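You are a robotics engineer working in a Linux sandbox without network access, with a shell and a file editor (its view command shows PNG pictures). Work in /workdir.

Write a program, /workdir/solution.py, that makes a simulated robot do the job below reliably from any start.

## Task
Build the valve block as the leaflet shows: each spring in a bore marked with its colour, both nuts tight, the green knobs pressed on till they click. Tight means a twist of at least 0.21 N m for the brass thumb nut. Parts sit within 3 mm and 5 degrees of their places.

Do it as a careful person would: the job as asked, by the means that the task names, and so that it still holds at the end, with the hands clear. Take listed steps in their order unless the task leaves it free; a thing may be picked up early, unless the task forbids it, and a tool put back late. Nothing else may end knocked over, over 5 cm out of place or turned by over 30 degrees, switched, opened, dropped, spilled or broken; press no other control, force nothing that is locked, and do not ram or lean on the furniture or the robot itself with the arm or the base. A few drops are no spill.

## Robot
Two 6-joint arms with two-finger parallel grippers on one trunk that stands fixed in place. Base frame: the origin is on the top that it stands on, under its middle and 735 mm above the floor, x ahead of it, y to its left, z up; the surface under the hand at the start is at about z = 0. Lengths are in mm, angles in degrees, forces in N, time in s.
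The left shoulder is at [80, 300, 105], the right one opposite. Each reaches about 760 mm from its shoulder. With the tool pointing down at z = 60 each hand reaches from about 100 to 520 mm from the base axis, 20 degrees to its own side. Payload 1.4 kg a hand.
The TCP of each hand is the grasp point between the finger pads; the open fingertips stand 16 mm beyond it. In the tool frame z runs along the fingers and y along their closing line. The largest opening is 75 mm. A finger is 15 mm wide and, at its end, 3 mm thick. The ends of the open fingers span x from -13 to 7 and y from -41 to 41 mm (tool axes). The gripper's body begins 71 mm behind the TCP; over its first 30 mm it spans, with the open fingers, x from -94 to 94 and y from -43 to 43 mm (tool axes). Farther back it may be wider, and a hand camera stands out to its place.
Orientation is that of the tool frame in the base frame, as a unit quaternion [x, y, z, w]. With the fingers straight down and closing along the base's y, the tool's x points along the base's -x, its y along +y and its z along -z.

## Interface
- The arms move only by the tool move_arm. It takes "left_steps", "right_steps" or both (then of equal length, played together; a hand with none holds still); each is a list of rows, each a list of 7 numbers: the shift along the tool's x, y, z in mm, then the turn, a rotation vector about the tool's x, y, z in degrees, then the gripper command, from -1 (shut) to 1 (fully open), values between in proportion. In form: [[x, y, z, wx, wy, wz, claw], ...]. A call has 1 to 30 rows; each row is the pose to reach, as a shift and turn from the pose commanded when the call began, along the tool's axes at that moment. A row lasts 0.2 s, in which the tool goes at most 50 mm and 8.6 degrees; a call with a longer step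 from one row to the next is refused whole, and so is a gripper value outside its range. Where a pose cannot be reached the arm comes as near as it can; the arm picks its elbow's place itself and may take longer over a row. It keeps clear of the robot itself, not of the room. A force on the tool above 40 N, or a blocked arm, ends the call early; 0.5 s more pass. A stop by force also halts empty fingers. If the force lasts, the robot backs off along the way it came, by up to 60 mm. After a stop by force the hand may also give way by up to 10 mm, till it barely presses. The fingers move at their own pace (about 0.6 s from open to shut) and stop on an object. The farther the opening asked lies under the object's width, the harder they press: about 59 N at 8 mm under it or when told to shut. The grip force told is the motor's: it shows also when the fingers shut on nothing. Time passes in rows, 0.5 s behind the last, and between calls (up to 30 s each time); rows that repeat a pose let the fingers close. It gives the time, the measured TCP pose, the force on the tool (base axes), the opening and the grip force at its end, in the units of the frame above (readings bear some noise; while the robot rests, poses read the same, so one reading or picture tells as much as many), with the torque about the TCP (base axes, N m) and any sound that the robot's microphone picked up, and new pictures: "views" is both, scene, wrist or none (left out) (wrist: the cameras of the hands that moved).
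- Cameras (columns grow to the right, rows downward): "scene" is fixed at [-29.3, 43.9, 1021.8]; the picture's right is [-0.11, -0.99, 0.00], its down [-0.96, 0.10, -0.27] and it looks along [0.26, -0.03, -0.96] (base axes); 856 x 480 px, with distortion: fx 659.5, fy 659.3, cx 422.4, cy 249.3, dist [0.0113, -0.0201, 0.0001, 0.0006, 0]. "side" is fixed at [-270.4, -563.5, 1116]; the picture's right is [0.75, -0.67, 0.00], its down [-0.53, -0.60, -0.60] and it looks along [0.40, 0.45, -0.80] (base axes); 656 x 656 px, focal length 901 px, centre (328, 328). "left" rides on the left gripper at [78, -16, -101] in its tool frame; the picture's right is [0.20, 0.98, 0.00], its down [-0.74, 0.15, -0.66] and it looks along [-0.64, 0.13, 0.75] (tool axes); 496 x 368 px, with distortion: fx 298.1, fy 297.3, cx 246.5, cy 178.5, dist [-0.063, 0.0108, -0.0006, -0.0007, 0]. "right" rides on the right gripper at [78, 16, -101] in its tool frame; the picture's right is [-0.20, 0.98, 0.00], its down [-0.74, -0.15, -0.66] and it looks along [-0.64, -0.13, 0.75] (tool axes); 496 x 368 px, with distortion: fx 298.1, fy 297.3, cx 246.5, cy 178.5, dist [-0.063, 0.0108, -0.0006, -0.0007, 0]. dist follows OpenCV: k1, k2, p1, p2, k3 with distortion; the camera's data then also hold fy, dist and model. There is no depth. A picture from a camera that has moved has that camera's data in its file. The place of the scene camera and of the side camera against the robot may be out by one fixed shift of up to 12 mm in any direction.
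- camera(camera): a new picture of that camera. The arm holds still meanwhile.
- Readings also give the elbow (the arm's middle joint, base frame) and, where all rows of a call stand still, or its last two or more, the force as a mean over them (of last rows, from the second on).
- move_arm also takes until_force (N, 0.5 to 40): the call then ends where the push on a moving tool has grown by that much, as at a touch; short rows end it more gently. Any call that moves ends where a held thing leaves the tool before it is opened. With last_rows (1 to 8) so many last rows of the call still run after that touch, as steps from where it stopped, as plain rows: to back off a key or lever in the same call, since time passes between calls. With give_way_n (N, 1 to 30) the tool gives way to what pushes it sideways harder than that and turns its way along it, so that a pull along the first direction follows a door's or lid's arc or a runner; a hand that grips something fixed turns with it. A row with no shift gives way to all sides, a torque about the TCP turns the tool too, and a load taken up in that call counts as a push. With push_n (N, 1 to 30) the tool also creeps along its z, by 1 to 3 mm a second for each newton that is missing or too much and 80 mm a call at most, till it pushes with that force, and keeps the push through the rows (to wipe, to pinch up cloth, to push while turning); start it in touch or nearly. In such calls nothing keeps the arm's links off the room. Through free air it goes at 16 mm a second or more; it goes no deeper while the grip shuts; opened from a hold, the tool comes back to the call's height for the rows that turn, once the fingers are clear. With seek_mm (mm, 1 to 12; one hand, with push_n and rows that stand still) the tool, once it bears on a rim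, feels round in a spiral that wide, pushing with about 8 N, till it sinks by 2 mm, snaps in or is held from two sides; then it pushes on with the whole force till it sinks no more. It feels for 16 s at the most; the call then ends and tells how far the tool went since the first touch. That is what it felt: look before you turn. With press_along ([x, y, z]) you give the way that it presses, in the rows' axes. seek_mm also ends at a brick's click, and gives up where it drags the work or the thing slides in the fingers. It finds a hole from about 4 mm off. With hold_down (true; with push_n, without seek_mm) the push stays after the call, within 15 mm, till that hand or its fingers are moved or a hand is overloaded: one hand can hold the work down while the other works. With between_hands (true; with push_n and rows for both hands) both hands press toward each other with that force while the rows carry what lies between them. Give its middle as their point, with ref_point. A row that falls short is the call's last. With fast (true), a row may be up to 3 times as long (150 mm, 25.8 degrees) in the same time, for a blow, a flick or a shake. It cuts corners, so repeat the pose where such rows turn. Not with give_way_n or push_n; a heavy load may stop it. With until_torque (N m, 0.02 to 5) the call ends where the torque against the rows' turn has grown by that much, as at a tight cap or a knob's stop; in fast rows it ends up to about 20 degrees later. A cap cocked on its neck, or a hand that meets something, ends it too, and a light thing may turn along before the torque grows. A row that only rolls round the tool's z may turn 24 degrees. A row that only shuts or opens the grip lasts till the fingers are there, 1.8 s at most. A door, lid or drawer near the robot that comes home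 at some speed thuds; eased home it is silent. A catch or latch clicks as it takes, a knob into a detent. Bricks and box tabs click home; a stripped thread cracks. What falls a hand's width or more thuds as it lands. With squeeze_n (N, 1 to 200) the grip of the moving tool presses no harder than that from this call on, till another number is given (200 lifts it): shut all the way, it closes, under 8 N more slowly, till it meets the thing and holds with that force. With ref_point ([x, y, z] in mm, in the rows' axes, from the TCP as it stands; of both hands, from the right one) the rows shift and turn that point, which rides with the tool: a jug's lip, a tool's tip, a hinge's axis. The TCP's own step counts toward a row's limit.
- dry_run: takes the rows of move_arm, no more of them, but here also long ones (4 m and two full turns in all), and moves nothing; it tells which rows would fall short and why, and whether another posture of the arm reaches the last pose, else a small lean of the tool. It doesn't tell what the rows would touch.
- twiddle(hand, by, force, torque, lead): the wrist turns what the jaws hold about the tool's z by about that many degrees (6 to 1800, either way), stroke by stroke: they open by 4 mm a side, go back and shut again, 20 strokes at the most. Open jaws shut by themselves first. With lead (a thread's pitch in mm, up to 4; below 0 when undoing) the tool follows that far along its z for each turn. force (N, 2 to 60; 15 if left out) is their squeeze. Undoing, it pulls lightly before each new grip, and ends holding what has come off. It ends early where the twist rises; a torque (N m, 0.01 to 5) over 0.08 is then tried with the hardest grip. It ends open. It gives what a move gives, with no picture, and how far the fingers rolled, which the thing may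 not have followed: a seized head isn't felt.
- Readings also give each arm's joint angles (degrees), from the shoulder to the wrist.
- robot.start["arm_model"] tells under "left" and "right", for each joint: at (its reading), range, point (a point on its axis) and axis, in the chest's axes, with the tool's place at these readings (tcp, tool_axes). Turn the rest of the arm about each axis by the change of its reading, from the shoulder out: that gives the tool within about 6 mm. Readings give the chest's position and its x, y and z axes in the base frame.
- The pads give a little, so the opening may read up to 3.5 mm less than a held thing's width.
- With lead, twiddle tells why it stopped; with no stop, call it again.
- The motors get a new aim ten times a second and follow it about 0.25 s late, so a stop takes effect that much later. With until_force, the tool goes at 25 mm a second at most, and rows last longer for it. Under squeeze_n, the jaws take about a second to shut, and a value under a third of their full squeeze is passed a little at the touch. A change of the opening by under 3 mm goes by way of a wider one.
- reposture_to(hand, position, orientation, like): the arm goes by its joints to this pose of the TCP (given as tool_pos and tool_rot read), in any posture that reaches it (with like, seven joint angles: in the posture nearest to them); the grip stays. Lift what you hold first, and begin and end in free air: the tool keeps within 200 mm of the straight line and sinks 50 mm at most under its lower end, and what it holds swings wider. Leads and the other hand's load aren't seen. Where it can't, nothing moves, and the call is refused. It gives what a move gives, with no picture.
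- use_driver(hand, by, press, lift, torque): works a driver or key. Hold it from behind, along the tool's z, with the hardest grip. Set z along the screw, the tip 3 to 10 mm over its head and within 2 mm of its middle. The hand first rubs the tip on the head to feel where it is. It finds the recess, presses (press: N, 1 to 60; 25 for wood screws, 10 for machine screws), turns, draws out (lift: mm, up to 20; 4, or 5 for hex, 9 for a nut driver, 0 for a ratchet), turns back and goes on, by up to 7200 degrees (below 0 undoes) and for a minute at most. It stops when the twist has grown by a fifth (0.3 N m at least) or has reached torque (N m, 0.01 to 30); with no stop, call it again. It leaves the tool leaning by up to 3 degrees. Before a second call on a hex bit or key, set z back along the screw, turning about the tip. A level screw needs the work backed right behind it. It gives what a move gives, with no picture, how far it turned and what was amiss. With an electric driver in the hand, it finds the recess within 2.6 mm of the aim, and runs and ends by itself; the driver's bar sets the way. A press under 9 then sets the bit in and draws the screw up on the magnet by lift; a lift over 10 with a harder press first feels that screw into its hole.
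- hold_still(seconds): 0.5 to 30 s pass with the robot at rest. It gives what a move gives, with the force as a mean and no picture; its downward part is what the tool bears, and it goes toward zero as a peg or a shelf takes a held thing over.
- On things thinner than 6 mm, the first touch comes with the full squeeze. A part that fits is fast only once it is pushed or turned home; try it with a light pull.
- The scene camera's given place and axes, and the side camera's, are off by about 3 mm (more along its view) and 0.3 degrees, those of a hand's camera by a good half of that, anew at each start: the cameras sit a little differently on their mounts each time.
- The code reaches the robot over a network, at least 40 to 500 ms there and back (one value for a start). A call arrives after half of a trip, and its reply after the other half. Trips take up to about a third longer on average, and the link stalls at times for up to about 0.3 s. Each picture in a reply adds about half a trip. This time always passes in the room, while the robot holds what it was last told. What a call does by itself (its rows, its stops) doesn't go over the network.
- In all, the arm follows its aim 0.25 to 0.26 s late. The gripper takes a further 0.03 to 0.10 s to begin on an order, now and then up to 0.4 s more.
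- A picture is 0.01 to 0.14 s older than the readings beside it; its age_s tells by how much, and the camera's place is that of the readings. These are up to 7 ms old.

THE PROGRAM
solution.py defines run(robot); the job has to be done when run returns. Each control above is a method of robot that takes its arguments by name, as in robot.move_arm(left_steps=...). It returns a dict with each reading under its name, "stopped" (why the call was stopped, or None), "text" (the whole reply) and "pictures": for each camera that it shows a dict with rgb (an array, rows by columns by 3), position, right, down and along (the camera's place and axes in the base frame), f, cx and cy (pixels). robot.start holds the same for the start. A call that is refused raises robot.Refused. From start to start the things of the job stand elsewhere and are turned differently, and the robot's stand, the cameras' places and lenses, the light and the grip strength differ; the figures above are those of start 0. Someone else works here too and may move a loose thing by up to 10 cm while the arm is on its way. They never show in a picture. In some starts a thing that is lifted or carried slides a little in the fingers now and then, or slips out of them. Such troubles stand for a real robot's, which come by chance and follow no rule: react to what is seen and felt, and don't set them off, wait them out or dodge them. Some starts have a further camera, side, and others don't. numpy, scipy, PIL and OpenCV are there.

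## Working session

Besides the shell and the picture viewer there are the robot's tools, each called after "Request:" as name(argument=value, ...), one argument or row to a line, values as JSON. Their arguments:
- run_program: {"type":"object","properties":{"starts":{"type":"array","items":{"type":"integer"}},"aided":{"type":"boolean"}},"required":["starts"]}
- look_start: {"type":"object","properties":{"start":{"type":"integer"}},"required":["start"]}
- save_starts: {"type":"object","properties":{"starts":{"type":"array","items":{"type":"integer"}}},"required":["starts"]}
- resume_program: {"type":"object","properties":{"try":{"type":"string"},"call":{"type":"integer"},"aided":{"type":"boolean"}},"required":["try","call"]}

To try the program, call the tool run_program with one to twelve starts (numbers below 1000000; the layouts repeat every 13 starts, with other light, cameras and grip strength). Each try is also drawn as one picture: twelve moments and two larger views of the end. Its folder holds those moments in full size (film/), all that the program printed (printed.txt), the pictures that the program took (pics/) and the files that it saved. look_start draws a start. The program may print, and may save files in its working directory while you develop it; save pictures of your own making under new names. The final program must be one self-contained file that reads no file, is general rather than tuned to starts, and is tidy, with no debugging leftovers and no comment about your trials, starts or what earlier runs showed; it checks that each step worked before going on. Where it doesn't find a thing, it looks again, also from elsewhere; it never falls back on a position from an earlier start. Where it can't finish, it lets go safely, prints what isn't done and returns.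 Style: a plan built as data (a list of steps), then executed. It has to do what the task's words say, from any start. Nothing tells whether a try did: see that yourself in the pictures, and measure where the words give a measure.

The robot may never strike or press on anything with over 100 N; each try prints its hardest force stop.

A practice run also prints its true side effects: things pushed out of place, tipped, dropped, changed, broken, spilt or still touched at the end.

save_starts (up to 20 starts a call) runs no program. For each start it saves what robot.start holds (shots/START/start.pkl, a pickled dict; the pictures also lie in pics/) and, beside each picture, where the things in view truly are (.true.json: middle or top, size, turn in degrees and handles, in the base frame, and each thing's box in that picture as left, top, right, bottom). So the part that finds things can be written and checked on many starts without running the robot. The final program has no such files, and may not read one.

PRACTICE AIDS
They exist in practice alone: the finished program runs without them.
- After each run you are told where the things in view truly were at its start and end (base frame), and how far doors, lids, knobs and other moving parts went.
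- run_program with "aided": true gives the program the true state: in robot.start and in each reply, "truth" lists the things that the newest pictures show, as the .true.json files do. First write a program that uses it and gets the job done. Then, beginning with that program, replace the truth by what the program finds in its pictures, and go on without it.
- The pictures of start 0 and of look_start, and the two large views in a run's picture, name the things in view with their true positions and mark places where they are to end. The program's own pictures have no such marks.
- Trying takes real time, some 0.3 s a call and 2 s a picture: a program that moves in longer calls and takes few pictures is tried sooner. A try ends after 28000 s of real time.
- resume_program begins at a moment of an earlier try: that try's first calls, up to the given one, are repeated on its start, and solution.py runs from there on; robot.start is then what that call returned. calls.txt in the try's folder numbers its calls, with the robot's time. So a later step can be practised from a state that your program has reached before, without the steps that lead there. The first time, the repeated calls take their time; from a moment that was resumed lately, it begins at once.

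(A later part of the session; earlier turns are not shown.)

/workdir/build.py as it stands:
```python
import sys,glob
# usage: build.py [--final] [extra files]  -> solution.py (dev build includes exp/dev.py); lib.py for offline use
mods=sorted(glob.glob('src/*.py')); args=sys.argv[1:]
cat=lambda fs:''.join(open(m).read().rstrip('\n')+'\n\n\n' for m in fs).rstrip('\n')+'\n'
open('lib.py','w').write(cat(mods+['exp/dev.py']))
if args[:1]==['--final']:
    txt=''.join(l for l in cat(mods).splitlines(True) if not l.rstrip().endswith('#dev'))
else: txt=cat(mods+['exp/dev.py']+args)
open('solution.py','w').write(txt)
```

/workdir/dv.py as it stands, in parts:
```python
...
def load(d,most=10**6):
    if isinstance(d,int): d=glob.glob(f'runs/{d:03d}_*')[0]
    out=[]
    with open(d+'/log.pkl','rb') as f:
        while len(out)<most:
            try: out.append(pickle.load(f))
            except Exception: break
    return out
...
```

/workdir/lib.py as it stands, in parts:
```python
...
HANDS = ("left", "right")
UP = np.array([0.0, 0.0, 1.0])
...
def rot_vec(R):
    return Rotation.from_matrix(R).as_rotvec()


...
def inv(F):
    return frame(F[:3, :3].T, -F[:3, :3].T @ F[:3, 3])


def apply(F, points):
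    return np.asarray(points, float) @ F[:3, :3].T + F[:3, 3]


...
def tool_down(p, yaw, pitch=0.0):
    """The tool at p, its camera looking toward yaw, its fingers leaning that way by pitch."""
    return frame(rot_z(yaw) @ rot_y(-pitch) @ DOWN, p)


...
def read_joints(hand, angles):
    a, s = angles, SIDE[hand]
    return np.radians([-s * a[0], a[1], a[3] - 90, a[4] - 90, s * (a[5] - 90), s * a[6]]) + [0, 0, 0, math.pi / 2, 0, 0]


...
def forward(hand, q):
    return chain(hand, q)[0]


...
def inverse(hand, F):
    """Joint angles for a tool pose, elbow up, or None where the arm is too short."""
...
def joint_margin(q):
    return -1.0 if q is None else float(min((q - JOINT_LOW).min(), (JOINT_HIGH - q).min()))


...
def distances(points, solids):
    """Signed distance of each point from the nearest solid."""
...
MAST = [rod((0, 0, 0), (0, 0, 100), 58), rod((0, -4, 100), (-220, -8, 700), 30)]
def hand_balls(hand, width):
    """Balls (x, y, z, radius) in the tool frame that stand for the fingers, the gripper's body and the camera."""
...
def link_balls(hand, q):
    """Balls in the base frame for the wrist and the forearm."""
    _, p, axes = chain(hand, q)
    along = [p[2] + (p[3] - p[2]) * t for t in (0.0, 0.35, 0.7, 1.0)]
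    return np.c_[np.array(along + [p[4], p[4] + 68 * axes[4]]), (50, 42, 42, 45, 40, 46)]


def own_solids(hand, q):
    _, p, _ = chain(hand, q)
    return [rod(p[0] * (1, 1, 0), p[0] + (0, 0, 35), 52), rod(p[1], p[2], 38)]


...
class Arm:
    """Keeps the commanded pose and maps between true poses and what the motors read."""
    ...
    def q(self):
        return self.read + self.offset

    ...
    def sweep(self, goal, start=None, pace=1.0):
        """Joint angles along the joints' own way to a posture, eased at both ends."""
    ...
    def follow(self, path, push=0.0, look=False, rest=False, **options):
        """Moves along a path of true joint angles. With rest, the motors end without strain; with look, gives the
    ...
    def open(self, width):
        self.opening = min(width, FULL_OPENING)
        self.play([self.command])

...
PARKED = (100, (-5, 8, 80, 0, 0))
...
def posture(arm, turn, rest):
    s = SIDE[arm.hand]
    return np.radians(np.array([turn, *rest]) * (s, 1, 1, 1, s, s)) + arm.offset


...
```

```bash
cd /workdir && cat src/l_handle.py src/m_job.py
```

```text
# ---------------------------------------------------------------- picking, fitting and checking

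PECKS = [(0, 0, 0), (0, 0, 0), (1.2, 0, 0), (-1.2, 0, 0), (0, 1.0, 0.006), (0, -1.0, -0.006), (0, 0, 0.01), (0, 0, -0.01),
         (2.3, 0, 0), (-2.3, 0, 0), (1.2, 1.2, -0.006), (-1.2, -1.2, 0.006), (1.2, -1.2, 0), (-1.2, 1.2, 0), (3.4, 0, 0), (-3.4, 0, 0)]
SLIDES = [(0, 0, 0), (0, 4, 0), (0, 8, 0), (4, 2, 0), (-4, 2, 0), (0, 2, 0.12), (0, 2, -0.12)]
CLICK_PUSHES = (2.0, 4.0, 6.0, 9.0, 13.0, 18.0)
TIGHT, NUT_DOWN = 0.42, 14.0


class Handler:
    """Does the handwork, each move checked by the hand's camera and by how far the soft arm got."""

    def __init__(self, scout):
        self.scout, self.bench, self.planner = scout, scout.bench, Planner(scout.bench)

    # ------------------------------------------------------------ seeing

    def sight(self, part, views):
        """The pose of a part that stands close to where it was, or None."""
        kind, at = part.kind, part.pose[:2, 3]
        if kind.steps:
            hits = search(views, Grid(at - 40, at + 40, 1.0), part.pose[2, 3] + kind.height, kind.look, kind.radius)
            starts = [part.pose] + [frame(part.pose[:3, :3], (x, y, part.pose[2, 3])) for _, x, y in hits if norm((x, y) - at) < 12]
            spread = (5, 5, 0.6, 0.005, 0.005, 0.001)
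        else:
            starts = [part.pose @ shift(x, y) for x in (0, -5, 5) for y in (0, -5, 5)]
            spread = (6, 6, 1, 0.01, 0.01, 0.05)
        fit = max((fit_outline(views, kind.outline, start, spread, (7, 4, 2.5, 2)) for start in starts), key=lambda f: f.count)
        print("  sight", kind.name, round(fit.share, 2), fit.count, gap(part.pose, fit.pose)[:3], np.degrees(gap(part.pose, fit.pose)[3:]))  #dev
        return fit.pose if fit.share > 0.45 and fit.count >= 18 else None

    def check_grip(self, arm, view, loose=1.0):
        """Corrects where the held part lies in the fingers, also if it has slid or swung in them."""
        kind, tool = arm.held.kind, arm.pose
        view = view.masked(gripper_mask(view, arm.mount, arm.width, 0, 0.0 if kind.steps else -45.0))
        R = np.kron(np.eye(2), tool[:3, :3])

        def fit(grip, spread):
            return fit_outline(view, kind.whole, tool @ grip, R * np.square(spread) @ R.T, (6, 4, 2.5, 2))

        best = fit(arm.grip, np.multiply((1.0, 0.25, 0.6, 0.003, 0.008, 0.002), loose))
        slid = max((fit(shift(x, 0, z) @ frame(rot_y(swing)) @ arm.grip, (3, 0.3 * loose, 3, 0.003 * loose, 0.06, 0.002 * loose))
                    for x, z, swing in SLIDES), key=lambda f: f.count)
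        d, e = gap(arm.grip, inv(tool) @ best.pose), gap(arm.grip, inv(tool) @ slid.pose)  #dev
        print("  grip", round(best.share, 2), best.count, d[:3], np.degrees(d[3:]), "w", arm.width, "| slid", round(slid.share, 2), slid.count, e[:3], round(np.degrees(e[4]), 1))  #dev
        if slid.count > 1.25 * best.count + 4:
            best = slid
        if best.share > 0.4:
            arm.grip = inv(tool) @ best.pose

    def body_in(self, views, skip=None):
        """The body's pose as these pictures have it."""
        body = self.bench.body
        fit = fit_outline(views, lambda eye: self.bench.assembly(eye, skip), body.pose, (1.2, 1.2, 0.8, 0.004, 0.004, 0.005), (5, 3.5, 2.5, 2))
        d = gap(body.pose, fit.pose)  #dev
        print("  body", round(fit.share, 2), fit.count, d[:3], np.degrees(d[3:]))  #dev
        return fit.pose if fit.count > 30 and fit.share > 0.45 else body.pose

    def height_of(self, part, views):
        """How far above its seat a part shows, or None if it doesn't show there."""
        kind, seat = part.kind, self.body_in(views, part) @ part.seat
        fit = max((fit_outline(views, kind.crown, seat @ shift(z=z), (0.4, 0.4, 3, 0.004, 0.004, 0.003), (4, 2.5, 2))
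                   for z in np.arange(0, kind.mouth - kind.home + 1, 3)), key=lambda f: f.count - 0.1 * abs(f.pose[2, 3] - seat[2, 3]))
        print("  height", kind.name, round(fit.share, 2), fit.count, (inv(seat) @ fit.pose)[:3, 3])  #dev
        return (inv(seat) @ fit.pose)[2, 3] if fit.share > 0.4 and fit.count >= 12 else None

    def sticks_out(self, spring, view):
        """Whether a spring's colour shows in the mouth of its liner."""
        mouth = self.body_in(view) @ shift(spring.seat[0, 3], 0, LINER_TOP + 2)
        uv = view.project(apply(mouth, np.vstack([ring(8) * r for r in (1.5, 3.0, 4.5)])))
        share = float((sample(view.channel(spring.kind.name.split()[0] + "ness"), uv) > 0.15).mean())
        print("  sticks out", share)  #dev
        return share > 0.4

    def foot(self, arm, seat):
        """Where the held part's foot is from a seat."""
        return (inv(seat) @ arm.pose @ arm.grip)[:3, 3]

    # ------------------------------------------------------------ picking and setting down

    def pick_up(self, part, pick):
        arm, grip, kind = pick.arm, pick.grip, part.kind
        rise = shift(z=rise_over(kind))

        def hover():
            arm.opening = pick.gape
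            return self.scout.go(arm, arm.solve(rise @ part.pose @ inv(grip)), look=True)

        print("  pick", kind.name, arm.hand, "merit %.2f score %.2f" % (pick.merit, part.score), part.pose[:3, 3], "tilt %.0f yaw %.0f gape %.0f" % (np.degrees(tilt_of(grip)), np.degrees(yaw_of(pick.pose)), pick.gape), "call", arm.robot.n)  #dev
        part.pose = pick.pose
        pose = self.sight(part, [hover()])
        if pose is None:
            pose = self.sight(part, self.scout.close_looks(part.middle))
            if pose is None:
                self.scout.rule_out(part)
                raise Trouble("the %s is not where it was" % kind.name)
            hover()
        moved, part.pose = norm((pose - part.pose)[:2, 3]), pose
        if moved > 4 and not self.planner.stances(arm, part, grip, [pose], (1.5, rise[2, 3]), pick.gape)[0]:
            raise Trouble("there is no room to grip the %s" % kind.name)
        tool = pose @ inv(grip)
        arm.reach(rise @ tool, tool)
        arm.centre(tool, PINCH, within=1.0)
        arm.grasp(kind.squeeze)
        print("  width", arm.width, arm.reply[arm.hand + "_grasp_force"], gap(arm.pose, tool)[:3])  #dev
        if abs(arm.width - kind.width + 1) > 3.5:
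            arm.open(pick.gape)
            raise Trouble("the fingers missed the %s" % kind.name)
        actual = inv(arm.pose) @ pose
        arm.held, arm.grip = part, frame(rot_y(gap(grip, actual)[4]) @ grip[:3, :3], actual[:3, 3] * (1, 0, 1))
        self.check_grip(arm, arm.rise(25, look=True), 1 + 20 * abs(roll_of(grip)))

    def let_go(self, arm, wider=8.0):
        arm.held.pose = arm.pose @ arm.grip
        arm.held = arm.grip = None
        arm.opening = min(arm.width + wider, FULL_OPENING)
        arm.follow([arm.q], rest=True)

    def set_down(self, arm, place):
        part = arm.held
        self.check_grip(arm, self.scout.go(arm, arm.solve(shift(z=20) @ place @ inv(arm.grip)), look=True))
        arm.reach(shift(z=6) @ place @ inv(arm.grip))
        arm.follow(arm.line(shift(z=-2) @ place @ inv(arm.grip), 2.5))
        self.let_go(arm, 12.0)
        part.pose = frame(rot_z(yaw_of(part.pose)), part.pose[:3, 3] * (1, 1, 0))
        arm.rise(rise_over(part.kind))

    # ------------------------------------------------------------ fitting

    def fit_in(self, arm, x):
        """Brings the held part over its seat, feels it in, lets go, and gives the picture from above."""
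        part, kind = arm.held, arm.held.kind
        merit, seat = self.planner.best_seat(arm, part, arm.grip, x)
        if not merit:
            raise Trouble("the %s cannot be fitted as it is held" % kind.name)
        aside = shift(y=0.0 if kind.steps else self.side_step(arm, seat))
        over = self.bench.body.pose @ seat @ aside @ shift(z=kind.mouth + 14) @ inv(arm.grip)
        view = self.scout.go(arm, arm.solve(over), look=True)
        self.check_grip(arm, view)
        seen = self.body_in(view) @ seat
        if not kind.steps:
            arm.reach(seen @ shift(z=kind.mouth + 12) @ inv(arm.grip), step=12.0)
        for k, (dx, dy, turn) in enumerate(PECKS):
            peck = frame(rot_z(0.0 if kind.steps else turn), (dx, dy, kind.mouth - 0.5))
            view = arm.reach(self.above(arm, seen @ peck)[0], step=5.0, look=k % 4 < 2)
            if view:
                self.check_grip(arm, view, 0.6)
                seen = self.body_in(view) @ seat if kind.steps else seen
            if self.peck(arm, seen, peck):
                self.let_go(arm)
                part.seat = shift(x, 0, kind.home)
                part.pose = self.bench.body.pose @ part.seat
                return arm.rise(30, look=True)
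            height = self.foot(arm, seen)[2]
            if k == 0 and kind.steps and abs(height - kind.mouth) < 4:
                ray = arm.grip[:3, 3] - arm.mount[:3, 3]
                arm.grip = shift(*ray * 0.7 * (kind.mouth - 0.4 - height) / (arm.pose[2, :3] @ ray)) @ arm.grip
            arm.rise(max(kind.mouth + 3 - height, 2))
        raise Trouble("the %s would not go in" % kind.name)

    def peck(self, arm, seat, aim):
        """Lowers the held part at aim; tells whether it went all the way to where it is let go."""
        kind = arm.held.kind
        start, dip = self.above(arm, seat @ aim)
        arm.centre(start, arm.grip[:3, 3], 0.0 if kind.steps else 100.0)
        path = [arm.q + share * dip for share in (0.5, 1.0, 1.3)]
        print("  over miss", gap(arm.pose @ arm.grip, start @ arm.grip)[:3], round(np.degrees(gap(arm.pose, start)[5]), 2))  #dev
        for depth in kind.depths:
            aim = frame(aim[:3, :3], (*aim[:2, 3], depth))
            way = arm.line(seat @ aim @ inv(arm.grip), 2.5 if path else 4.0, arm.pose_at(path[-1]) if path else None)
            arm.follow(way and path + way)
            foot = self.foot(arm, seat)
            print("  peck", aim[:3, 3], foot, arm.reply[arm.hand + "_ft_force"])  #dev
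            if foot[2] > depth + 4:
                return False
            path, aim[:2, 3] = [], foot[:2]
        return kind.name != "knob" or self.click(arm, seat @ aim)

    def click(self, arm, seat):
        """Presses the held knob down, harder and harder, till it is heard to snap on."""
        for push in CLICK_PUSHES:
            if "snap" in arm.heard or "click" in arm.heard:
                break
            arm.follow([arm.solve(seat @ shift(z=self.foot(arm, seat)[2] - 0.5) @ inv(arm.grip), 0.0)] * 3, push=push)
            print("  push", push, self.foot(arm, seat), arm.reply[arm.hand + "_ft_force"], arm.heard)  #dev
        arm.follow([arm.q] * 2, push=2.0)
        return "snap" in arm.heard or "click" in arm.heard

    def above(self, arm, pose):
        """A pose of the tool from which the shoulder alone lowers the held part to pose, and that turn."""
        q = arm.solve(pose @ inv(arm.grip), 0.0)
        if q is None:
            raise Trouble("the %s arm cannot reach its goal" % arm.hand)
        dip = np.eye(6)[1] * -3.5 / jacobian(arm.hand, q)[2, 1]
        return arm.pose_at(q - dip), dip

    def side_step(self, arm, seat):
        """How far to one side a plate is held so that the camera sees the body past it."""
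        pose = self.bench.body.pose @ seat
        obstacles, balls = self.bench.obstacles(arm, alone=True), arm.balls()
        for step in np.array([55, -55, 45, -45, 70, -70]) * np.sign(apply(inv(arm.grip), arm.mount[:3, 3])[1]):
            q = arm.solve(pose @ shift(0, step, arm.held.kind.mouth + 14) @ inv(arm.grip))
            if q is not None and self.bench.room(arm, q, balls, obstacles) > 8:
                return float(step)
        return 0.0

    def press(self, part, height):
        """Pushes a part that stands so far proud of its seat down with the fingertips; gives the picture from above."""
        kind = part.kind
        width = kind.width - 8 if kind.width > 15 else 0.0
        poses, choices = turns_of(kind, part.pose), []
        for pitch, arm in itertools.product(PITCHES[:3], self.bench.usable_arms()):
            grip = grip_of(kind.height, pitch)
            merits = self.planner.stances(arm, part, grip, poses, (height + 3, height + 30), width)
            choices.append((merits.max() * (1 - 3 * abs(pitch)), arm, poses[merits.argmax()] @ inv(grip)))
        merit, arm, tool = max(choices, key=lambda choice: choice[0])
        if not merit:
            raise Trouble("no hand can press the %s down" % kind.name)
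        arm.opening = width
        self.scout.go(arm, arm.solve(shift(z=height + 20) @ tool))
        arm.follow(arm.line(shift(z=max(height - 4, 0)) @ tool, 3.0))
        arm.follow(arm.line(shift(z=max(height - 12, 0)) @ tool, 3.0), push=3.0)
        return arm.rise(40, look=True)

    # ------------------------------------------------------------ screwing

    def tighten(self, nut):
        """Runs a nut down its stud, stroke by stroke, till it bears the twist asked for; gives the picture from above."""
        arm, grip, yaws = self.planner.swing(nut)
        axis = self.bench.body.pose @ shift(nut.seat[0, 3], 0, NUT_HOLD)

        def held(yaw, rise=0.0):
            return axis @ frame(rot_z(yaw), (0, 0, rise)) @ inv(grip)

        def turn(headings, **options):
            path = [arm.solve(held(yaw), 0.0) for yaw in headings]
            arm.follow(None if any(q is None for q in path) else path, **options)

        def bears():
            for k in range(1, 14):
                turn([yaws[0] - 0.026 * k])
                strain, reckoned = arm.twist()
                print("   twist", k, round(strain, 2), reckoned, arm.heard) if strain > 0.2 else None  #dev
                if min(strain, reckoned) > TIGHT or strain > 1.5 * TIGHT:
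                    return True
                if k > 1 and strain < 0.2:
                    return False
            return False

        print("  swing", arm.hand, round(np.degrees(tilt_of(grip))), np.degrees(yaws[[0, -1]]), "call", arm.robot.n)  #dev
        arm.opening = NUT_GAPE
        view = self.scout.go(arm, arm.solve(held(yaws[0], 22)), look=True)
        axis = self.body_in(view) @ shift(nut.seat[0, 3], 0, NUT_HOLD)
        arm.reach(held(yaws[0], 22), held(yaws[0]))
        for stroke in range(int(11 * 2 * math.pi / (yaws[0] - yaws[-1]))):
            arm.grasp(200.0)
            gripped = abs(arm.width - nut.kind.width + 1) < 3.5
            tight = gripped and bears()
            if gripped and not tight:
                turn(yaws[1:], push=2.0, squeeze_n=25.0)
            arm.follow([arm.q], rest=True)
            arm.open(NUT_GAPE)
            if not gripped:
                raise Trouble("the fingers missed the nut")
            if tight:
                print("  tight after turns %.1f" % (stroke * (yaws[0] - yaws[-1]) / 6.283))  #dev
                nut.seat = shift(nut.seat[0, 3], 0, NUT_DOWN)
                nut.pose = self.bench.body.pose @ nut.seat
                return arm.rise(30, look=True)
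            turn(yaws[::-1], rest=True)
        raise Trouble("the nut does not get tight")
# ---------------------------------------------------------------- the job

Step = collections.namedtuple("Step", "action kind x")
ATTEMPTS = 6


def make_plan(colours):
    """The leaflet's order; x is the place along the body."""
    return ([Step("put in", "liner", x) for x in BORES]
            + [Step("put in", colour + " spring", x) for x, colour in zip(BORES, colours)]
            + [Step("put in", "spool", x) for x in BORES]
            + [Step("lay on", "gasket", 0.0), Step("lay on", "cover", 0.0)]
            + [Step("screw on", "nut", x) for x in STUDS]
            + [Step("press on", "knob", x) for x in BORES])


class Job:
    """Carries the plan out, and tries a step again, after a new look at the bench, where it didn't work."""

    def __init__(self, robot):
        self.robot = robot
        self.bench = Bench({hand: Arm(robot, hand) for hand in HANDS})
        self.scout = Scout(self.bench)
        self.handler = Handler(self.scout)
        self.planner = self.handler.planner
        self.actions = {"put in": self.assemble, "lay on": self.assemble, "press on": self.assemble, "screw on": self.screw_on}
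        self.to_do = []

    def execute(self, plan):
        self.to_do = list(plan)
        while self.to_do:
            self.attempt(self.to_do[0])
            self.to_do.pop(0)
            save_state(self)  #dev

    def attempt(self, step):
        for attempt in range(ATTEMPTS):
            try:
                if attempt:
                    self.free_hands(step.x)
                    self.scout.survey_again(7.0 * (attempt % 3))
                    report(self)  #dev
                print(step, "call", self.robot.n, "t", self.bench.arms["left"].reply["time"], self.bench.arms["right"].reply["time"])  #dev
                return self.actions[step.action](KINDS[step.kind], step.x)
            except (Trouble, self.robot.Refused) as trouble:
                print("%s the %s: %s" % (step.action, step.kind, trouble))
                note("TROUBLE call %d %s %s: %s" % (self.robot.n, step.kind, step.x, trouble))  #dev
        raise Trouble("could not %s the %s" % (step.action, step.kind))

    def assemble(self, kind, x):
        view = None
        if not self.bench.fitted(kind.name, x):
            view = self.handler.fit_in(self.fetch(kind, x), x)
        self.confirm(self.bench.fitted(kind.name, x)[0], view)

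    def screw_on(self, kind, x):
        self.assemble(kind, x)
        nut = self.bench.fitted(kind.name, x)[0]
        if self.measure(nut, self.handler.tighten(nut)) > 2.5:
            raise Trouble("the nut binds before it is down")

    def fetch(self, kind, x):
        """Picks up the handiest part of a kind; gives the arm that holds it."""
        needed = sum(step.kind == kind.name for step in self.to_do)
        parts = sorted(self.bench.loose(kind.name), key=lambda part: -part.score)[:needed]
        if not parts:
            raise Trouble("no %s is to be seen" % kind.name)
        if not kind.steps:
            self.uncover(parts[0])
        picks = [(self.planner.direct(part, x), part) for part in parts]
        pick, part = max(picks, key=lambda p: (p[0].merit + 0.05) * p[1].score ** 2)
        if pick.merit < 0.05:
            self.move_aside(part, x)
            pick = self.planner.direct(part, x)
            if not pick.merit:
                raise Trouble("no hand can bring the %s to its place" % kind.name)
        self.handler.pick_up(part, pick)
        pick.arm.heard = ""
        return pick.arm

    def uncover(self, plate):
        """Looks closely at a plate, and takes the other plate off it if that lies on top."""
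        self.scout.examine(plate)
        for other in self.bench.loose("cover"):
            if other is not plate and distances(apply(other.pose, other.balls()[:, :3]), plate.solids()).min() < 15:
                self.scout.examine(other)
                if other.lies_on(plate):
                    self.move_aside(other, 0.0)
                    self.scout.examine(plate)

    def move_aside(self, part, x):
        pick, place = self.planner.relay(part, x)
        note("relay %s %s -> %s" % (part.kind.name, part.pose[:3, 3], place[:3, 3]))  #dev
        self.handler.pick_up(part, pick)
        self.handler.set_down(pick.arm, place)
        if not part.kind.steps:
            self.scout.examine(part)

    def measure(self, part, view):
        """How far a fitted part stands proud of its seat, by that picture or else by new ones."""
        if part.kind.name.endswith("spring"):
            view = view or self.scout.close_looks(self.bench.body.pose[:3, 3])[0]
            return 38.0 if self.handler.sticks_out(part, view) else 0.0
        height = view and self.handler.height_of(part, [view])
        if height is None or height > 2.5:
            height = self.handler.height_of(part, self.scout.close_looks(apply(part.pose, (0, 0, part.kind.height))))
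        if height is None:
            part.seat = None
            raise Trouble("the %s is not in its place" % part.kind.name)
        return height

    def confirm(self, part, view):
        height = self.measure(part, view)
        if height > 2.5 and part.kind.name != "nut":
            note("press %s %.1f" % (part.kind.name, height))  #dev
            if self.measure(part, self.handler.press(part, height)) > 2.5:
                raise Trouble("the %s does not go all the way down" % part.kind.name)

    def free_hands(self, x=None):
        """Sets down what a hand still holds."""
        for arm in self.bench.arms.values():
            if arm.held:
                place = self.planner.free_place(arm, arm.held, arm.grip, x)
                place = self.planner.free_place(arm, arm.held, arm.grip) if place is None else place
                if place is None:
                    raise Trouble("there is no place to set the %s down" % arm.held.kind.name)
                self.handler.set_down(arm, place)
            elif arm.opening < arm.width - 3:
                arm.open(arm.width + 8)

    def stand_clear(self):
        for act in [self.free_hands] + [functools.partial(self.scout.park, arm) for arm in self.bench.arms.values()]:
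            try:
                act()
            except (Trouble, self.robot.Refused) as trouble:
                print("While standing clear:", trouble)


def run(robot):
    robot = Logged(robot)  #dev
    job = Job(robot)
    try:
        job.scout.survey()
        report(job)  #dev
        job.to_do = make_plan(job.bench.body.colours); save_state(job)  #dev
        job.execute(make_plan(job.bench.body.colours))
        print("The valve block is built.")
    except (Trouble, robot.Refused) as trouble:
        left = ", ".join("%s the %s" % (step.action, step.kind) for step in job.to_do) or "the whole job"
        print("Stopped: %s. Not done: %s." % (trouble, left))
    job.stand_clear()
    summary(job)  #dev
```

```bash
cd /workdir && cat dv.py | head -80; cat > t2.py <<'E'
import sys,pickle,numpy as np
from lib import *
import dv
def rd(d):
    out=[];f=open('runs/%s/log.pkl'%d,'rb')
    while True:
        try:
            n,kw,r=pickle.load(f); r.pop('pictures',None); out.append((n,kw,r))
        except EOFError: break
    return out
if __name__=='__main__':
    L=rd(sys.argv[1])
    for k in map(int,sys.argv[2:]):
        n,kw,r=L[k]; print('---',k,n,{a:(len(b) if 'steps' in a else b) for a,b in kw.items()}); print(r['text'][:900])
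        for h in HANDS:
            if h+'_steps' in kw or kw.get('hand')==h: print(h,'before',np.degrees(read_joints(h,L[k-1][2][h+'_joint angles'])),'after',np.degrees(read_joints(h,r[h+'_joint angles'])))
E
python3 t2.py 022_start40 524 525 526; python3 t2.py 022_start48 733;  python3 t2.py 022_start50 380;  python3 t2.py 022_start51 348 397;  python3 t2.py 022_start43 101
```

```text
from lib import *
import pickle,glob,os
from scipy.optimize import least_squares
np.set_printoptions(precision=2,suppress=True,linewidth=170)
def load(d,most=10**6):
    if isinstance(d,int): d=glob.glob(f'runs/{d:03d}_*')[0]
    out=[]
    with open(d+'/log.pkl','rb') as f:
        while len(out)<most:
            try: out.append(pickle.load(f))
            except Exception: break
    return out
class Fake:
    def __init__(s,start): s.start=start
def views_of(L):
    arms={h:Arm(Fake(L[0][2]),h) for h in HANDS}; V=[]
    for n,(name,kw,r) in enumerate(L):
        if 'left_tool_pos' in r:
            for a in arms.values(): a.take_readings(r)
        for h in HANDS:
            if n and h in r.get('pictures',{}):
                v=arms[h].view(r['pictures'][h]); v.n=n; v.width=arms[h].width; V.append(v)
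    return arms,V
def sheet(ims,name='v/a.png',cols=4,scale=1):
    ims=[np.clip(i,0,255).astype(np.uint8) for i in ims]; ims=[cv2.cvtColor(i,cv2.COLOR_GRAY2RGB) if i.ndim==2 else i for i in ims]
    ims+=[ims[0]*0]*(-len(ims)%cols)
    W=np.vstack([np.hstack(ims[i:i+cols]) for i in range(0,len(ims),cols)])
    if scale!=1: W=cv2.resize(W,None,fx=scale,fy=scale,interpolation=cv2.INTER_AREA if scale<1 else cv2.INTER_CUBIC)
    cv2.imwrite(name,W[...,::-1])
def label(im,t,at=(4,14),c=(255,255,0)):
    im=np.ascontiguousarray(np.clip(im,0,255).astype(np.uint8)); cv2.putText(im,str(t),at,0,.5,c,1); return im
def draw_outline(image, view, outline, F, colour=(255, 255, 0), zoom=1):
    shape = outline(apply(inv(F),view.pose[:3,3])) if callable(outline) else outline
    for part in shape.parts:
        for u in view.project(apply(F, part[0])):
            if np.abs(u).max() < 3000:
                cv2.circle(image, tuple(int(a) for a in (u + 0.5) * zoom), 1 if zoom > 1 else 0, colour, -1)
def ortho(V,x0,x1,y0,y1,z=0,res=1.0,how='median'):
    xs=np.arange(x1,x0,-res); ys=np.arange(y1,y0,-res); P=np.stack(list(np.meshgrid(xs,ys,indexing='ij'))+[np.full((len(xs),len(ys)),z)],-1)
    best=np.full(P.shape[:2],-1.); out=np.zeros(P.shape[:2]+(3,),np.float32)
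    for v in V:
        uv=v.project(P); ok=v.sees(uv); sc=unit(v.pose[:3,3]-P)[...,2]*ok-(~ok)*5
        m=sc>best; out[m]=sample(v.rgb,uv[m]); best[m]=sc[m]
    return out
def replay(d,nsurvey=None):
    """calibrated scout from a log"""
    L=load(d); arms,V=views_of(L); b=Bench(arms); sc=Scout(b)
    tags=pickle.load(open(d+'/tags.pkl','rb')) if os.path.exists(d+'/tags.pkl') else []
    sc.views=[v for v in V if (not tags or v.n<tags[0][0])][:nsurvey]
    for v in sc.views: sc.note_body(v)
    sc.adjust(); sc.adjust()
    for v in V:
        replace_view(v); v.free=gripper_mask(v,v.arm.mount,v.width)
    return L,sc,V,tags
def crop(v,p,half=50,zoom=3,im=None):
    u=v.project(np.asarray(p,float)); M=np.array([[zoom,0,(half-u[0])*zoom],[0,zoom,(half-u[1])*zoom]])
    return cv2.warpAffine(v.rgb if im is None else im,M,(int(2*half*zoom),)*2,flags=cv2.INTER_CUBIC)
def closeups():
    D=pickle.load(open('close.pkl','rb'))
    for s,k,P,v in D: v.rgb=v.rgb.astype(np.float32); v.free=v.free.astype(np.float32)
    return D
def residuals(v,o,F,reach=3):
    out=[]
    for part in o.parts:
        at,uv,n,w=match_edges(v,Outline([part]),inv(v.pose)@F,reach); m=w>.5
        if m.sum()<2: out.append(np.nan); continue
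        P=apply(F,at[m]); out.append(np.median(((uv[m]-v.project(P))*n[m]).sum(1)*np.linalg.norm(P-v.pose[:3,3],axis=1)/298))
    return out
def track(d,first=0,last=999):
    """per call: commanded minus read joints (deg)"""
    L=load(d); cmd={h:read_pose(L[0][2],h) for h in HANDS}; arms={h:Arm(Fake(L[0][2]),h) for h in HANDS}; prev={h:arms[h].read for h in HANDS}
    for n,(name,kw,r) in enumerate(L):
        if name=='reposture_to': cmd[kw['hand']]=frame(Rotation.from_quat(kw['orientation']).as_matrix(),kw['position'])
        if name!='move_arm': continue
        for h in HANDS:
            if h+'_steps' in kw:
                s=np.array(kw[h+'_steps'][-1]); cmd[h]=cmd[h]@frame(rot(np.radians(s[3:6])),s[:3]); arms[h].take_readings(r)
                q=inverse(h,cmd[h])
                if first<=n<=last: print(n,h[0],len(kw[h+'_steps']),'t%.1f'%r['time'],'moved',np.degrees(arms[h].read-prev[h]),'lag',np.degrees(q-arms[h].read),'w',r[h+'_width'],r['stopped'] or '')
                prev[h]=arms[h].read
--- 524 move_arm {'right_steps': 26, 'views': 'wrist'}
time: 1441.8
left_tool_pos: [14.9, 525.0, 171.9]
left_tool_rot: [0.765, -0.641, -0.048, -0.035]
left_ft_force: [0.0, 0.6, -0.1]
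left_torque: [-0.01, -0.04, -0.01]
left_width: 36.5
left_grasp_force: 0.1
left_joint angles: [-100.9, -5.0, 0.0, 97.9, 80.3, 90.3, -0.8]
left_elbow: [62.5, 296.5, 367.6]
right_tool_pos: [77.5, -425.3, 67.2]
right_tool_rot: [0.768, 0.631, 0.077, -0.083]
right_ft_force: [-0.1, -1.6, 1.0]
right_torque: [0.07, 0.02, -0.06]
right_width: 39.9
right_grasp_force: 0.0
right_joint angles: [-88.1, -8.6, 0.0, 129.6, 72.0, 88.8, 13.0]
right_elbow: [57.6, -278.5, 367.5]
right hand out of reach, approached as far as the arm can: row 21 (row 21: the arm would meet the robot's body; short by 13.0 mm and 4.0 degrees)
right joints allow a turn about the tool's z of: [0.0, -60.0]
chest position: [-0.1, 0.0, 104.9]
chest axes: [[1.0, 0.0, 0.0], [0.0, 1.0, 0.0], [0.0, 0.0, 1.0]]
right before [ 42.5  12.7   0.   76.8  -0.8 -41.1] after [-88.1  -8.6  39.6  72.    1.2 -13. ]
--- 525 reposture_to {'hand': 'right', 'position': [77.5, -425.2999999999999, 67.20000000000002], 'orientation': [0.767832891170672, 0.6305208462862368, 0.07712996894490336, -0.0832290906206057]}
time: 1442.9
left_tool_pos: [14.9, 525.0, 171.9]
left_tool_rot: [0.765, -0.641, -0.048, -0.035]
left_ft_force: [0.7, 0.3, 0.4]
left_torque: [-0.01, -0.02, 0.01]
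left_width: 36.5
left_grasp_force: 0.1
left_joint angles: [-100.9, -5.0, 0.0, 97.9, 80.3, 90.3, -0.8]
left_elbow: [62.5, 296.5, 367.6]
right_tool_pos: [77.4, -425.2, 67.2]
right_tool_rot: [0.768, 0.631, 0.077, -0.083]
right_ft_force: [1.1, 0.7, 0.4]
right_torque: [0.0, 0.02, -0.01]
right_width: 39.9
right_grasp_force: 0.0
right_joint angles: [-88.0, -8.6, 0.0, 129.6, 72.0, 88.8, 13.0]
right_elbow: [57.6, -278.5, 367.5]
chest position: [-0.1, 0.0, 104.9]
chest axes: [[1.0, 0.0, 0.0], [0.0, 1.0, 0.0], [0.0, 0.0, 1.0]]
right before [-88.1  -8.6  39.6  72.    1.2 -13. ] after [-88.   -8.6  39.6  72.    1.2 -13. ]
--- 526 move_arm {'left_steps': 2, 'views': 'none'}
time: 1444.1
left_tool_pos: [16.3, 526.1, 171.5]
left_tool_rot: [0.765, -0.641, -0.048, -0.037]
left_ft_force: [-1.1, 0.8, 1.4]
left_torque: [-0.05, 0.04, -0.05]
left_width: 36.5
left_grasp_force: 0.1
left_joint angles: [-100.7, -5.0, 0.0, 97.9, 80.1, 90.2, -0.6]
left_elbow: [62.5, 296.5, 367.6]
right_tool_pos: [77.3, -425.2, 67.2]
right_tool_rot: [0.768, 0.631, 0.077, -0.083]
right_ft_force: [0.2, 0.0, 0.4]
right_torque: [0.0, -0.03, -0.02]
right_width: 39.9
right_grasp_force: 0.0
right_joint angles: [-88.1, -8.6, 0.0, 129.6, 72.0, 88.8, 13.0]
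right_elbow: [57.6, -278.5, 367.5]
left joints allow a turn about the tool's z of: [120.0, -120.0]
chest position: [-0.1, 0.0, 104.9]
chest axes: [[1.0, 0.0, 0.0], [0.0, 1.0, 0.0], [0.0, 0.0, 1.0]]
left before [100.9  -5.    7.9  80.3   0.3  -0.8] after [100.7  -5.    7.9  80.1   0.2  -0.6]
--- 733 reposture_to {'hand': 'left', 'position': [132.00000000000017, -244.50000000000006, 81.60000000000008], 'orientation': [0.7878064539198963, 0.46896473362064994, -0.3470577135288264, 0.19744369643626022]}
time: 2096.8
left_tool_pos: [132.7, -244.5, 82.1]
left_tool_rot: [0.788, 0.47, -0.347, 0.197]
left_ft_force: [-0.1, -0.7, 0.8]
left_torque: [0.0, 0.0, -0.01]
left_width: 39.9
left_grasp_force: 0.0
left_joint angles: [75.7, 38.3, 0.0, 71.4, 32.6, 59.5, -32.1]
left_elbow: [102.8, 122.7, 315.0]
right_tool_pos: [17.9, -524.6, 173.0]
right_tool_rot: [0.765, 0.641, -0.05, 0.042]
right_ft_force: [0.9, -0.7, 0.5]
right_torque: [0.03, -0.01, -0.03]
right_width: 28.8
right_grasp_force: 0.1
right_joint angles: [-100.6, -5.8, 0.0, 98.4, 79.9, 89.9, -0.5]
right_elbow: [59.9, -293.6, 370.8]
chest position: [-0.1, -0.1, 105.1]
chest axes: [[1.0, 0.0, 0.0], [0.0, 1.0, 0.0], [0.0, 0.0, 1.0]]
left before [-75.7  38.4 -18.7  32.5 -30.5 -32.1] after [-75.7  38.3 -18.6  32.6 -30.5 -32.1]
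--- 380 move_arm {'right_steps': 21, 'views': 'wrist'}
time: 996.9
left_tool_pos: [18.3, 523.0, 171.5]
left_tool_rot: [0.765, -0.641, -0.047, -0.038]
left_ft_force: [1.2, -0.1, 0.3]
left_torque: [0.0, 0.0, 0.02]
left_width: 36.9
left_grasp_force: 0.0
left_joint angles: [-100.4, -5.6, 0.0, 98.6, 80.2, 90.1, -0.4]
left_elbow: [62.4, 293.1, 369.4]
right_tool_pos: [148.4, -317.6, 126.6]
right_tool_rot: [0.485, 0.866, 0.121, 0.01]
right_ft_force: [0.6, 1.2, -1.6]
right_torque: [0.01, -0.01, 0.03]
right_width: 44.8
right_grasp_force: 0.0
right_joint angles: [-44.7, -32.5, 0.0, 129.5, 85.6, 76.2, 13.5]
right_elbow: [-26.3, -213.8, 328.9]
right joints allow a turn about the tool's z of: [30.0, -100.0]
chest position: [-0.1, -0.0, 105.0]
chest axes: [[1.0, 0.0, 0.0], [0.0, 1.0, 0.0], [0.0, 0.0, 1.0]]
stops so far: 1
stopped in row 12 (right hand): the arm was blocked (arm near the robot's body); the commanded pose is now the measured one
right before [-100.6   -6.1    9.4   79.3    0.4    0.8] after [-44.7 -32.5  39.5  85.6  13.8 -13.5]
--- 348 move_arm {'left_steps': 15, 'views': 'wrist'}
time: 1009.1
left_tool_pos: [125.5, 370.1, 92.7]
left_tool_rot: [0.234, 0.971, -0.038, -0.039]
left_ft_force: [-0.4, 0.3, 1.3]
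left_torque: [-0.05, -0.04, -0.02]
left_width: 44.7
left_grasp_force: 0.0
left_joint angles: [-26.3, -29.6, 0.0, 134.6, 81.2, 89.4, -53.5]
left_elbow: [-38.5, 250.3, 335.1]
left hand out of reach, approached as far as the arm can: row 11 (row 11: the arm would meet the robot's body; short by 16.0 mm and 1.0 degrees)
right_tool_pos: [20.3, -529.8, 171.2]
right_tool_rot: [0.767, 0.638, -0.046, 0.042]
right_ft_force: [0.7, -0.2, 0.0]
right_torque: [0.03, -0.02, -0.01]
right_width: 1.3
right_grasp_force: 0.0
right_joint angles: [-100.1, -4.5, 0.0, 97.5, 79.9, 89.8, 0.5]
right_elbow: [60.0, -296.1, 369.0]
left joints allow a turn about the tool's z of: [10.0, -40.0]
chest position: [-0.1, 0.0, 105.0]
chest axes: [[1.0, 0.0, 0.0], [0.0, 1.0, 0.0], [0.0, 0.0, 1.0]]
left before [ 25.1 -49.6  32.1  80.4   0.1 -43.3] after [ 26.3 -29.6  44.6  81.2  -0.6 -53.5]
--- 397 move_arm {'left_steps': 30, 'views': 'wrist'}
time: 1196.9
left_tool_pos: [122.5, 371.2, 98.2]
left_tool_rot: [0.233, 0.971, -0.035, -0.036]
left_ft_force: [-0.6, -0.5, -2.2]
left_torque: [0.01, 0.0, 0.0]
left_width: 44.5
left_grasp_force: 0.1
left_joint angles: [-27.2, -30.5, 0.0, 133.7, 82.6, 89.7, -54.1]
left_elbow: [-39.7, 249.6, 332.3]
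right_tool_pos: [19.4, -528.3, 170.5]
right_tool_rot: [0.764, 0.642, -0.05, 0.04]
right_ft_force: [-0.1, 0.7, 0.5]
right_torque: [-0.03, 0.02, -0.02]
right_width: 1.3
right_grasp_force: 0.1
right_joint angles: [-100.0, -5.0, 0.0, 98.2, 79.5, 90.1, -0.1]
right_elbow: [57.6, -297.8, 368.9]
left joints allow a turn about the tool's z of: [20.0, -50.0]
chest position: [-0.1, 0.0, 105.0]
chest axes: [[1.0, 0.0, 0.0], [0.0, 1.0, 0.0], [0.0, 0.0, 1.0]]
stops so far: 1
stopped in row 26 (left hand): the arm was blocked (arm near the robot's body); the commanded pose is now the measured one
left before [99.9 -4.9  7.9 78.6  0.5  0.4] after [ 27.2 -30.5  43.7  82.6  -0.3 -54.1]
--- 101 reposture_to {'hand': 'left', 'position': [144.59999999999997, 259.50000000000006, 80.90000000000009], 'orientation': [-0.18306926531800863, 0.9830830610665668, -0.003972404620446868, -0.004190362925195714]}
time: 348.6
left_tool_pos: [144.4, 259.5, 81.0]
left_tool_rot: [-0.183, 0.983, -0.004, -0.005]
left_ft_force: [0.2, 0.6, 0.3]
left_torque: [0.0, 0.01, 0.01]
left_width: 42.9
left_grasp_force: 0.0
left_joint angles: [10.4, -32.8, 0.0, 137.9, 75.2, 89.4, 31.5]
left_elbow: [-60.8, 319.6, 325.2]
right_tool_pos: [18.1, -527.0, 170.8]
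right_tool_rot: [0.766, 0.64, -0.044, 0.038]
right_ft_force: [0.3, 0.5, -0.6]
right_torque: [-0.02, -0.03, 0.0]
right_width: 2.1
right_grasp_force: 0.1
right_joint angles: [-100.5, -4.7, 0.0, 97.9, 80.1, 89.9, -0.2]
right_elbow: [60.8, -299.8, 371.5]
chest position: [-0.2, -0.1, 105.1]
chest axes: [[1.0, 0.0, 0.0], [0.0, 1.0, 0.0], [0.0, 0.0, 1.0]]
left before [-10.4 -32.8  48.   75.1  -0.6  31.5] after [-10.4 -32.8  47.9  75.2  -0.6  31.5]
```

```bash
cd /workdir && cat > exp/e20.py <<'E'
def run(robot):
    import time
    arm=Arm(robot,'left')
    def dry(poses):
        steps=[inv(arm.command)@p for p in poses]
        steps=[[float(a) for a in (*D[:3,3],*np.degrees(rot_vec(D[:3,:3])),0.0)] for D in steps]
        t=time.time(); r=robot.dry_run(left_steps=steps); print('wall',round(time.time()-t,2),{k:v for k,v in r.items() if k!='text'}); print(r['text'])
    dry([tool_down((x,300,80),0.) for x in np.arange(300,100,-10)])
    dry([tool_down((150,300,80),0.)])
    dry([tool_down((x,300,80),0.) for x in (300,140,300,200,120,250)])
    dry([tool_down((300,300,80),0.),tool_down((200,0,80),-1.),tool_down((120,-100,80),-1.2,0.4)])
    print(robot.hold_still(seconds=0.5)['time'])
E
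python3 build.py exp/e20.py
```

```text
(no output)
```

Request:
run_program(
  starts=[2],
)

```text
start 2: the program ran to its end; ended at 3 s after 5 calls; force stops 0; side effects: none; picture: runs/023_start2/film.png
truly, at the start (base frame, mm): valve liner middle [194.0, 35.0, 22.0], turned 84.0 degrees; valve spring middle [248.0, -204.0, 29.0], turned -91.0 degrees; valve spool middle [301.0, -165.0, 37.0], turned -91.0 degrees; valve liner middle [209.0, 164.0, 22.0], turned 97.0 degrees; valve spring middle [249.0, -164.0, 29.0], turned -91.0 degrees; valve spool middle [300.0, -205.0, 37.0], turned -91.0 degrees; valve liner middle [322.0, 37.0, 22.0], turned -25.0 degrees; valve spring middle [248.0, -244.0, 29.0], turned -91.0 degrees; valve spool middle [300.0, -245.0, 37.0], turned -91.0 degrees; valve liner middle [420.0, 58.0, 22.0], turned 78.0 degrees; valve spring middle [247.0, -284.0, 29.0], turned -91.0 degrees; valve spool middle [299.0, -285.0, 37.0], turned -91.0 degrees; fibre gasket middle [315.0, 262.0, 15.0], turned -85.0 degrees; valve cover middle [418.0, -101.0, 6.0], turned -77.0 degrees; spool knob middle [329.0, -44.0, 8.0], turned -169.0 degrees; spool knob middle [496.0, -324.0, 8.0], turned 12.0 degrees
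truly, at the end (base frame, mm): valve liner middle [194.0, 35.0, 22.0], turned 84.0 degrees; valve spring middle [248.0, -204.0, 29.0], turned -91.0 degrees; valve spool middle [301.0, -165.0, 37.0], turned -91.0 degrees; valve liner middle [209.0, 164.0, 22.0], turned 97.0 degrees; valve spring middle [249.0, -164.0, 29.0], turned -91.0 degrees; valve spool middle [300.0, -205.0, 37.0], turned -91.0 degrees; valve liner middle [322.0, 37.0, 22.0], turned -25.0 degrees; valve spring middle [248.0, -244.0, 29.0], turned -91.0 degrees; valve spool middle [300.0, -245.0, 37.0], turned -91.0 degrees; valve liner middle [420.0, 58.0, 22.0], turned 78.0 degrees; valve spring middle [247.0, -284.0, 29.0], turned -91.0 degrees; valve spool middle [299.0, -285.0, 37.0], turned -91.0 degrees; fibre gasket middle [315.0, 262.0, 15.0], turned -85.0 degrees; valve cover middle [418.0, -101.0, 6.0], turned -77.0 degrees; spool knob middle [329.0, -44.0, 8.0], turned -169.0 degrees; spool knob middle [496.0, -324.0, 8.0], turned 12.0 degrees
wall 0.34 {'stopped': None, 'left hand would fall short': "row 13, 14, 15, 16, 17, 18, 19, 20 (row 13: the arm would meet the robot's body; short by 6.0 mm and 0.0 degrees; no clear posture reaches the last pose from here)", 'pictures': {}}
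left hand would fall short: row 13, 14, 15, 16, 17, 18, 19, 20 (row 13: the arm would meet the robot's body; short by 6.0 mm and 0.0 degrees; no clear posture reaches the last pose from here)
wall 0.27 {'stopped': None, 'left hand would fall short': "row 1 (row 1: the arm would meet the robot's body; short by 29.0 mm and 0.0 degrees; no clear posture reaches the last pose from here; it does with the tool turned by [11.0, 11.0, 0.0] degrees about the base axes)", 'pictures': {}}
left hand would fall short: row 1 (row 1: the arm would meet the robot's body; short by 29.0 mm and 0.0 degrees; no clear posture reaches the last pose from here; it does with the tool turned by [11.0, 11.0, 0.0] degrees about the base axes)
wall 0.43 {'stopped': None, 'left hand would fall short': "row 2, 3, 5, 6 (row 2: the arm would meet the robot's body; short by 46.0 mm and 0.0 degrees; another posture of the arm reaches the last pose)", 'pictures': {}}
left hand would fall short: row 2, 3, 5, 6 (row 2: the arm would meet the robot's body; short by 46.0 mm and 0.0 degrees; another posture of the arm reaches the last pose)
wall 0.29 {'stopped': None, 'every row is in reach': '', 'pictures': {}}
every row is in reach
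2.5
```

```bash
cd /workdir && cat > exp/e20.py <<'E'
def run(robot):
    import re
    arms={h:Arm(robot,h) for h in HANDS}; rng=np.random.default_rng(1); out=[]
    r=arms['right']; r.opening=30.; P=posture(r,*PARKED); r.follow(r.sweep(np.r_[r.q[0],P[1:]])+r.sweep(P,np.r_[r.q[0],P[1:]]))
    arm=arms['left']; arm.opening=40.; arm.follow(arm.sweep(np.radians([0,0,5,75,0,0])),rest=True)
    def dry(poses):
        steps=[inv(arm.command)@p for p in poses]
        steps=[[float(a) for a in (*D[:3,3],*np.degrees(rot_vec(D[:3,:3])),2*arm.opening/75-1)] for D in steps]
        return robot.dry_run(left_steps=steps)['text']
    def dist(q,which):
        F=forward('left',q); b=hand_balls('left',arm.opening); Pn=apply(F,b[:,:3]); L=link_balls('left',q)
        if which=='A': return (distances(Pn,own_solids('left',q))-b[:,3]).min()
        S=MAST if which=='B' else own_solids('right',r.q)
        return (distances(np.vstack([Pn,L[:,:3]]),S)-np.r_[b[:,3],L[:,3]]).min()
    n=0
    for which,count in (('A',600),('B',250),('C',200)):
        k=0
        while k<count:
            z=rng.uniform(10,60) if rng.random()<.6 else rng.uniform(10,200)
            pitch=np.radians(rng.uniform(-16,30) if rng.random()<.7 else rng.uniform(-20,65)); yaw=rng.uniform(-np.pi,np.pi)
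            c={'A':np.array([60.,300,0]),'B':np.zeros(3),'C':np.array([60.,-300,0])}[which]
            az=np.radians(rng.uniform(-110,125) if which=='A' else rng.uniform(-60,110) if which=='B' else rng.uniform(0,110))
            d=np.array([np.cos(az),np.sin(az),0]); rs=np.arange(330,20,-4.)
            poses=[tool_down(c+d*x+UP*z,yaw,pitch) for x in rs]; qs=[inverse('left',F) for F in poses]
            ok=[joint_margin(q)>.02 for q in qs]
            ds=np.array([dist(q,which) if o else np.nan for q,o in zip(qs,ok)])
            near=np.flatnonzero(ds<55)
            if not len(near) or near[0]==0 or not ok[near[0]-1]: continue
            i0=near[0]-1; i1=i0
            while i1+1<len(rs) and ok[i1+1] and i1-i0<23: i1+=1
            if i1-i0<8: continue
            q0=qs[i0]; home=np.radians([0,0,5,75,0,0]); mid=np.r_[q0[0],home[1:3],q0[3:]] if which=='A' else (home+q0)/2+np.radians([0,-5,-10,0,0,0])
            via=[forward('left',home+(mid-home)*t) for t in (.33,.66,1)]+[forward('left',mid+(q0-mid)*t) for t in (.33,.66)]
            try: t=dry(via+poses[i0:i1+1])
            except robot.Refused as e: t='REFUSED %s'%e
            out.append((which,np.array(qs[i0:i1+1]),ds[i0:i1+1],t)); k+=1
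    pickle.dump((out,r.q),open('probes.pkl','wb'))
E
python3 build.py exp/e20.py
```

```text
(no output)
```

Request:
run_program(
  starts=[2],
)

```text
start 2: the program ran to its end; ended at 364 s after 1052 calls; force stops 0; side effects: none; picture: runs/024_start2/film.png
truly, at the start (base frame, mm): valve liner middle [194.0, 35.0, 22.0], turned 84.0 degrees; valve spring middle [248.0, -204.0, 29.0], turned -91.0 degrees; valve spool middle [301.0, -165.0, 37.0], turned -91.0 degrees; valve liner middle [209.0, 164.0, 22.0], turned 97.0 degrees; valve spring middle [249.0, -164.0, 29.0], turned -91.0 degrees; valve spool middle [300.0, -205.0, 37.0], turned -91.0 degrees; valve liner middle [322.0, 37.0, 22.0], turned -25.0 degrees; valve spring middle [248.0, -244.0, 29.0], turned -91.0 degrees; valve spool middle [300.0, -245.0, 37.0], turned -91.0 degrees; valve liner middle [420.0, 58.0, 22.0], turned 78.0 degrees; valve spring middle [247.0, -284.0, 29.0], turned -91.0 degrees; valve spool middle [299.0, -285.0, 37.0], turned -91.0 degrees; fibre gasket middle [315.0, 262.0, 15.0], turned -85.0 degrees; valve cover middle [418.0, -101.0, 6.0], turned -77.0 degrees; spool knob middle [329.0, -44.0, 8.0], turned -169.0 degrees; spool knob middle [496.0, -324.0, 8.0], turned 12.0 degrees
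truly, at the end (base frame, mm): valve liner middle [194.0, 35.0, 22.0], turned 84.0 degrees; valve spring middle [248.0, -204.0, 29.0], turned -91.0 degrees; valve spool middle [301.0, -165.0, 37.0], turned -91.0 degrees; valve liner middle [209.0, 164.0, 22.0], turned 97.0 degrees; valve spring middle [249.0, -164.0, 29.0], turned -91.0 degrees; valve spool middle [300.0, -205.0, 37.0], turned -91.0 degrees; valve liner middle [322.0, 37.0, 22.0], turned -25.0 degrees; valve spring middle [248.0, -244.0, 29.0], turned -91.0 degrees; valve spool middle [300.0, -245.0, 37.0], turned -91.0 degrees; valve liner middle [420.0, 58.0, 22.0], turned 78.0 degrees; valve spring middle [247.0, -284.0, 29.0], turned -91.0 degrees; valve spool middle [299.0, -285.0, 37.0], turned -91.0 degrees; fibre gasket middle [315.0, 262.0, 15.0], turned -85.0 degrees; valve cover middle [418.0, -101.0, 6.0], turned -77.0 degrees; spool knob middle [329.0, -44.0, 8.0], turned -169.0 degrees; spool knob middle [496.0, -324.0, 8.0], turned 12.0 degrees
```

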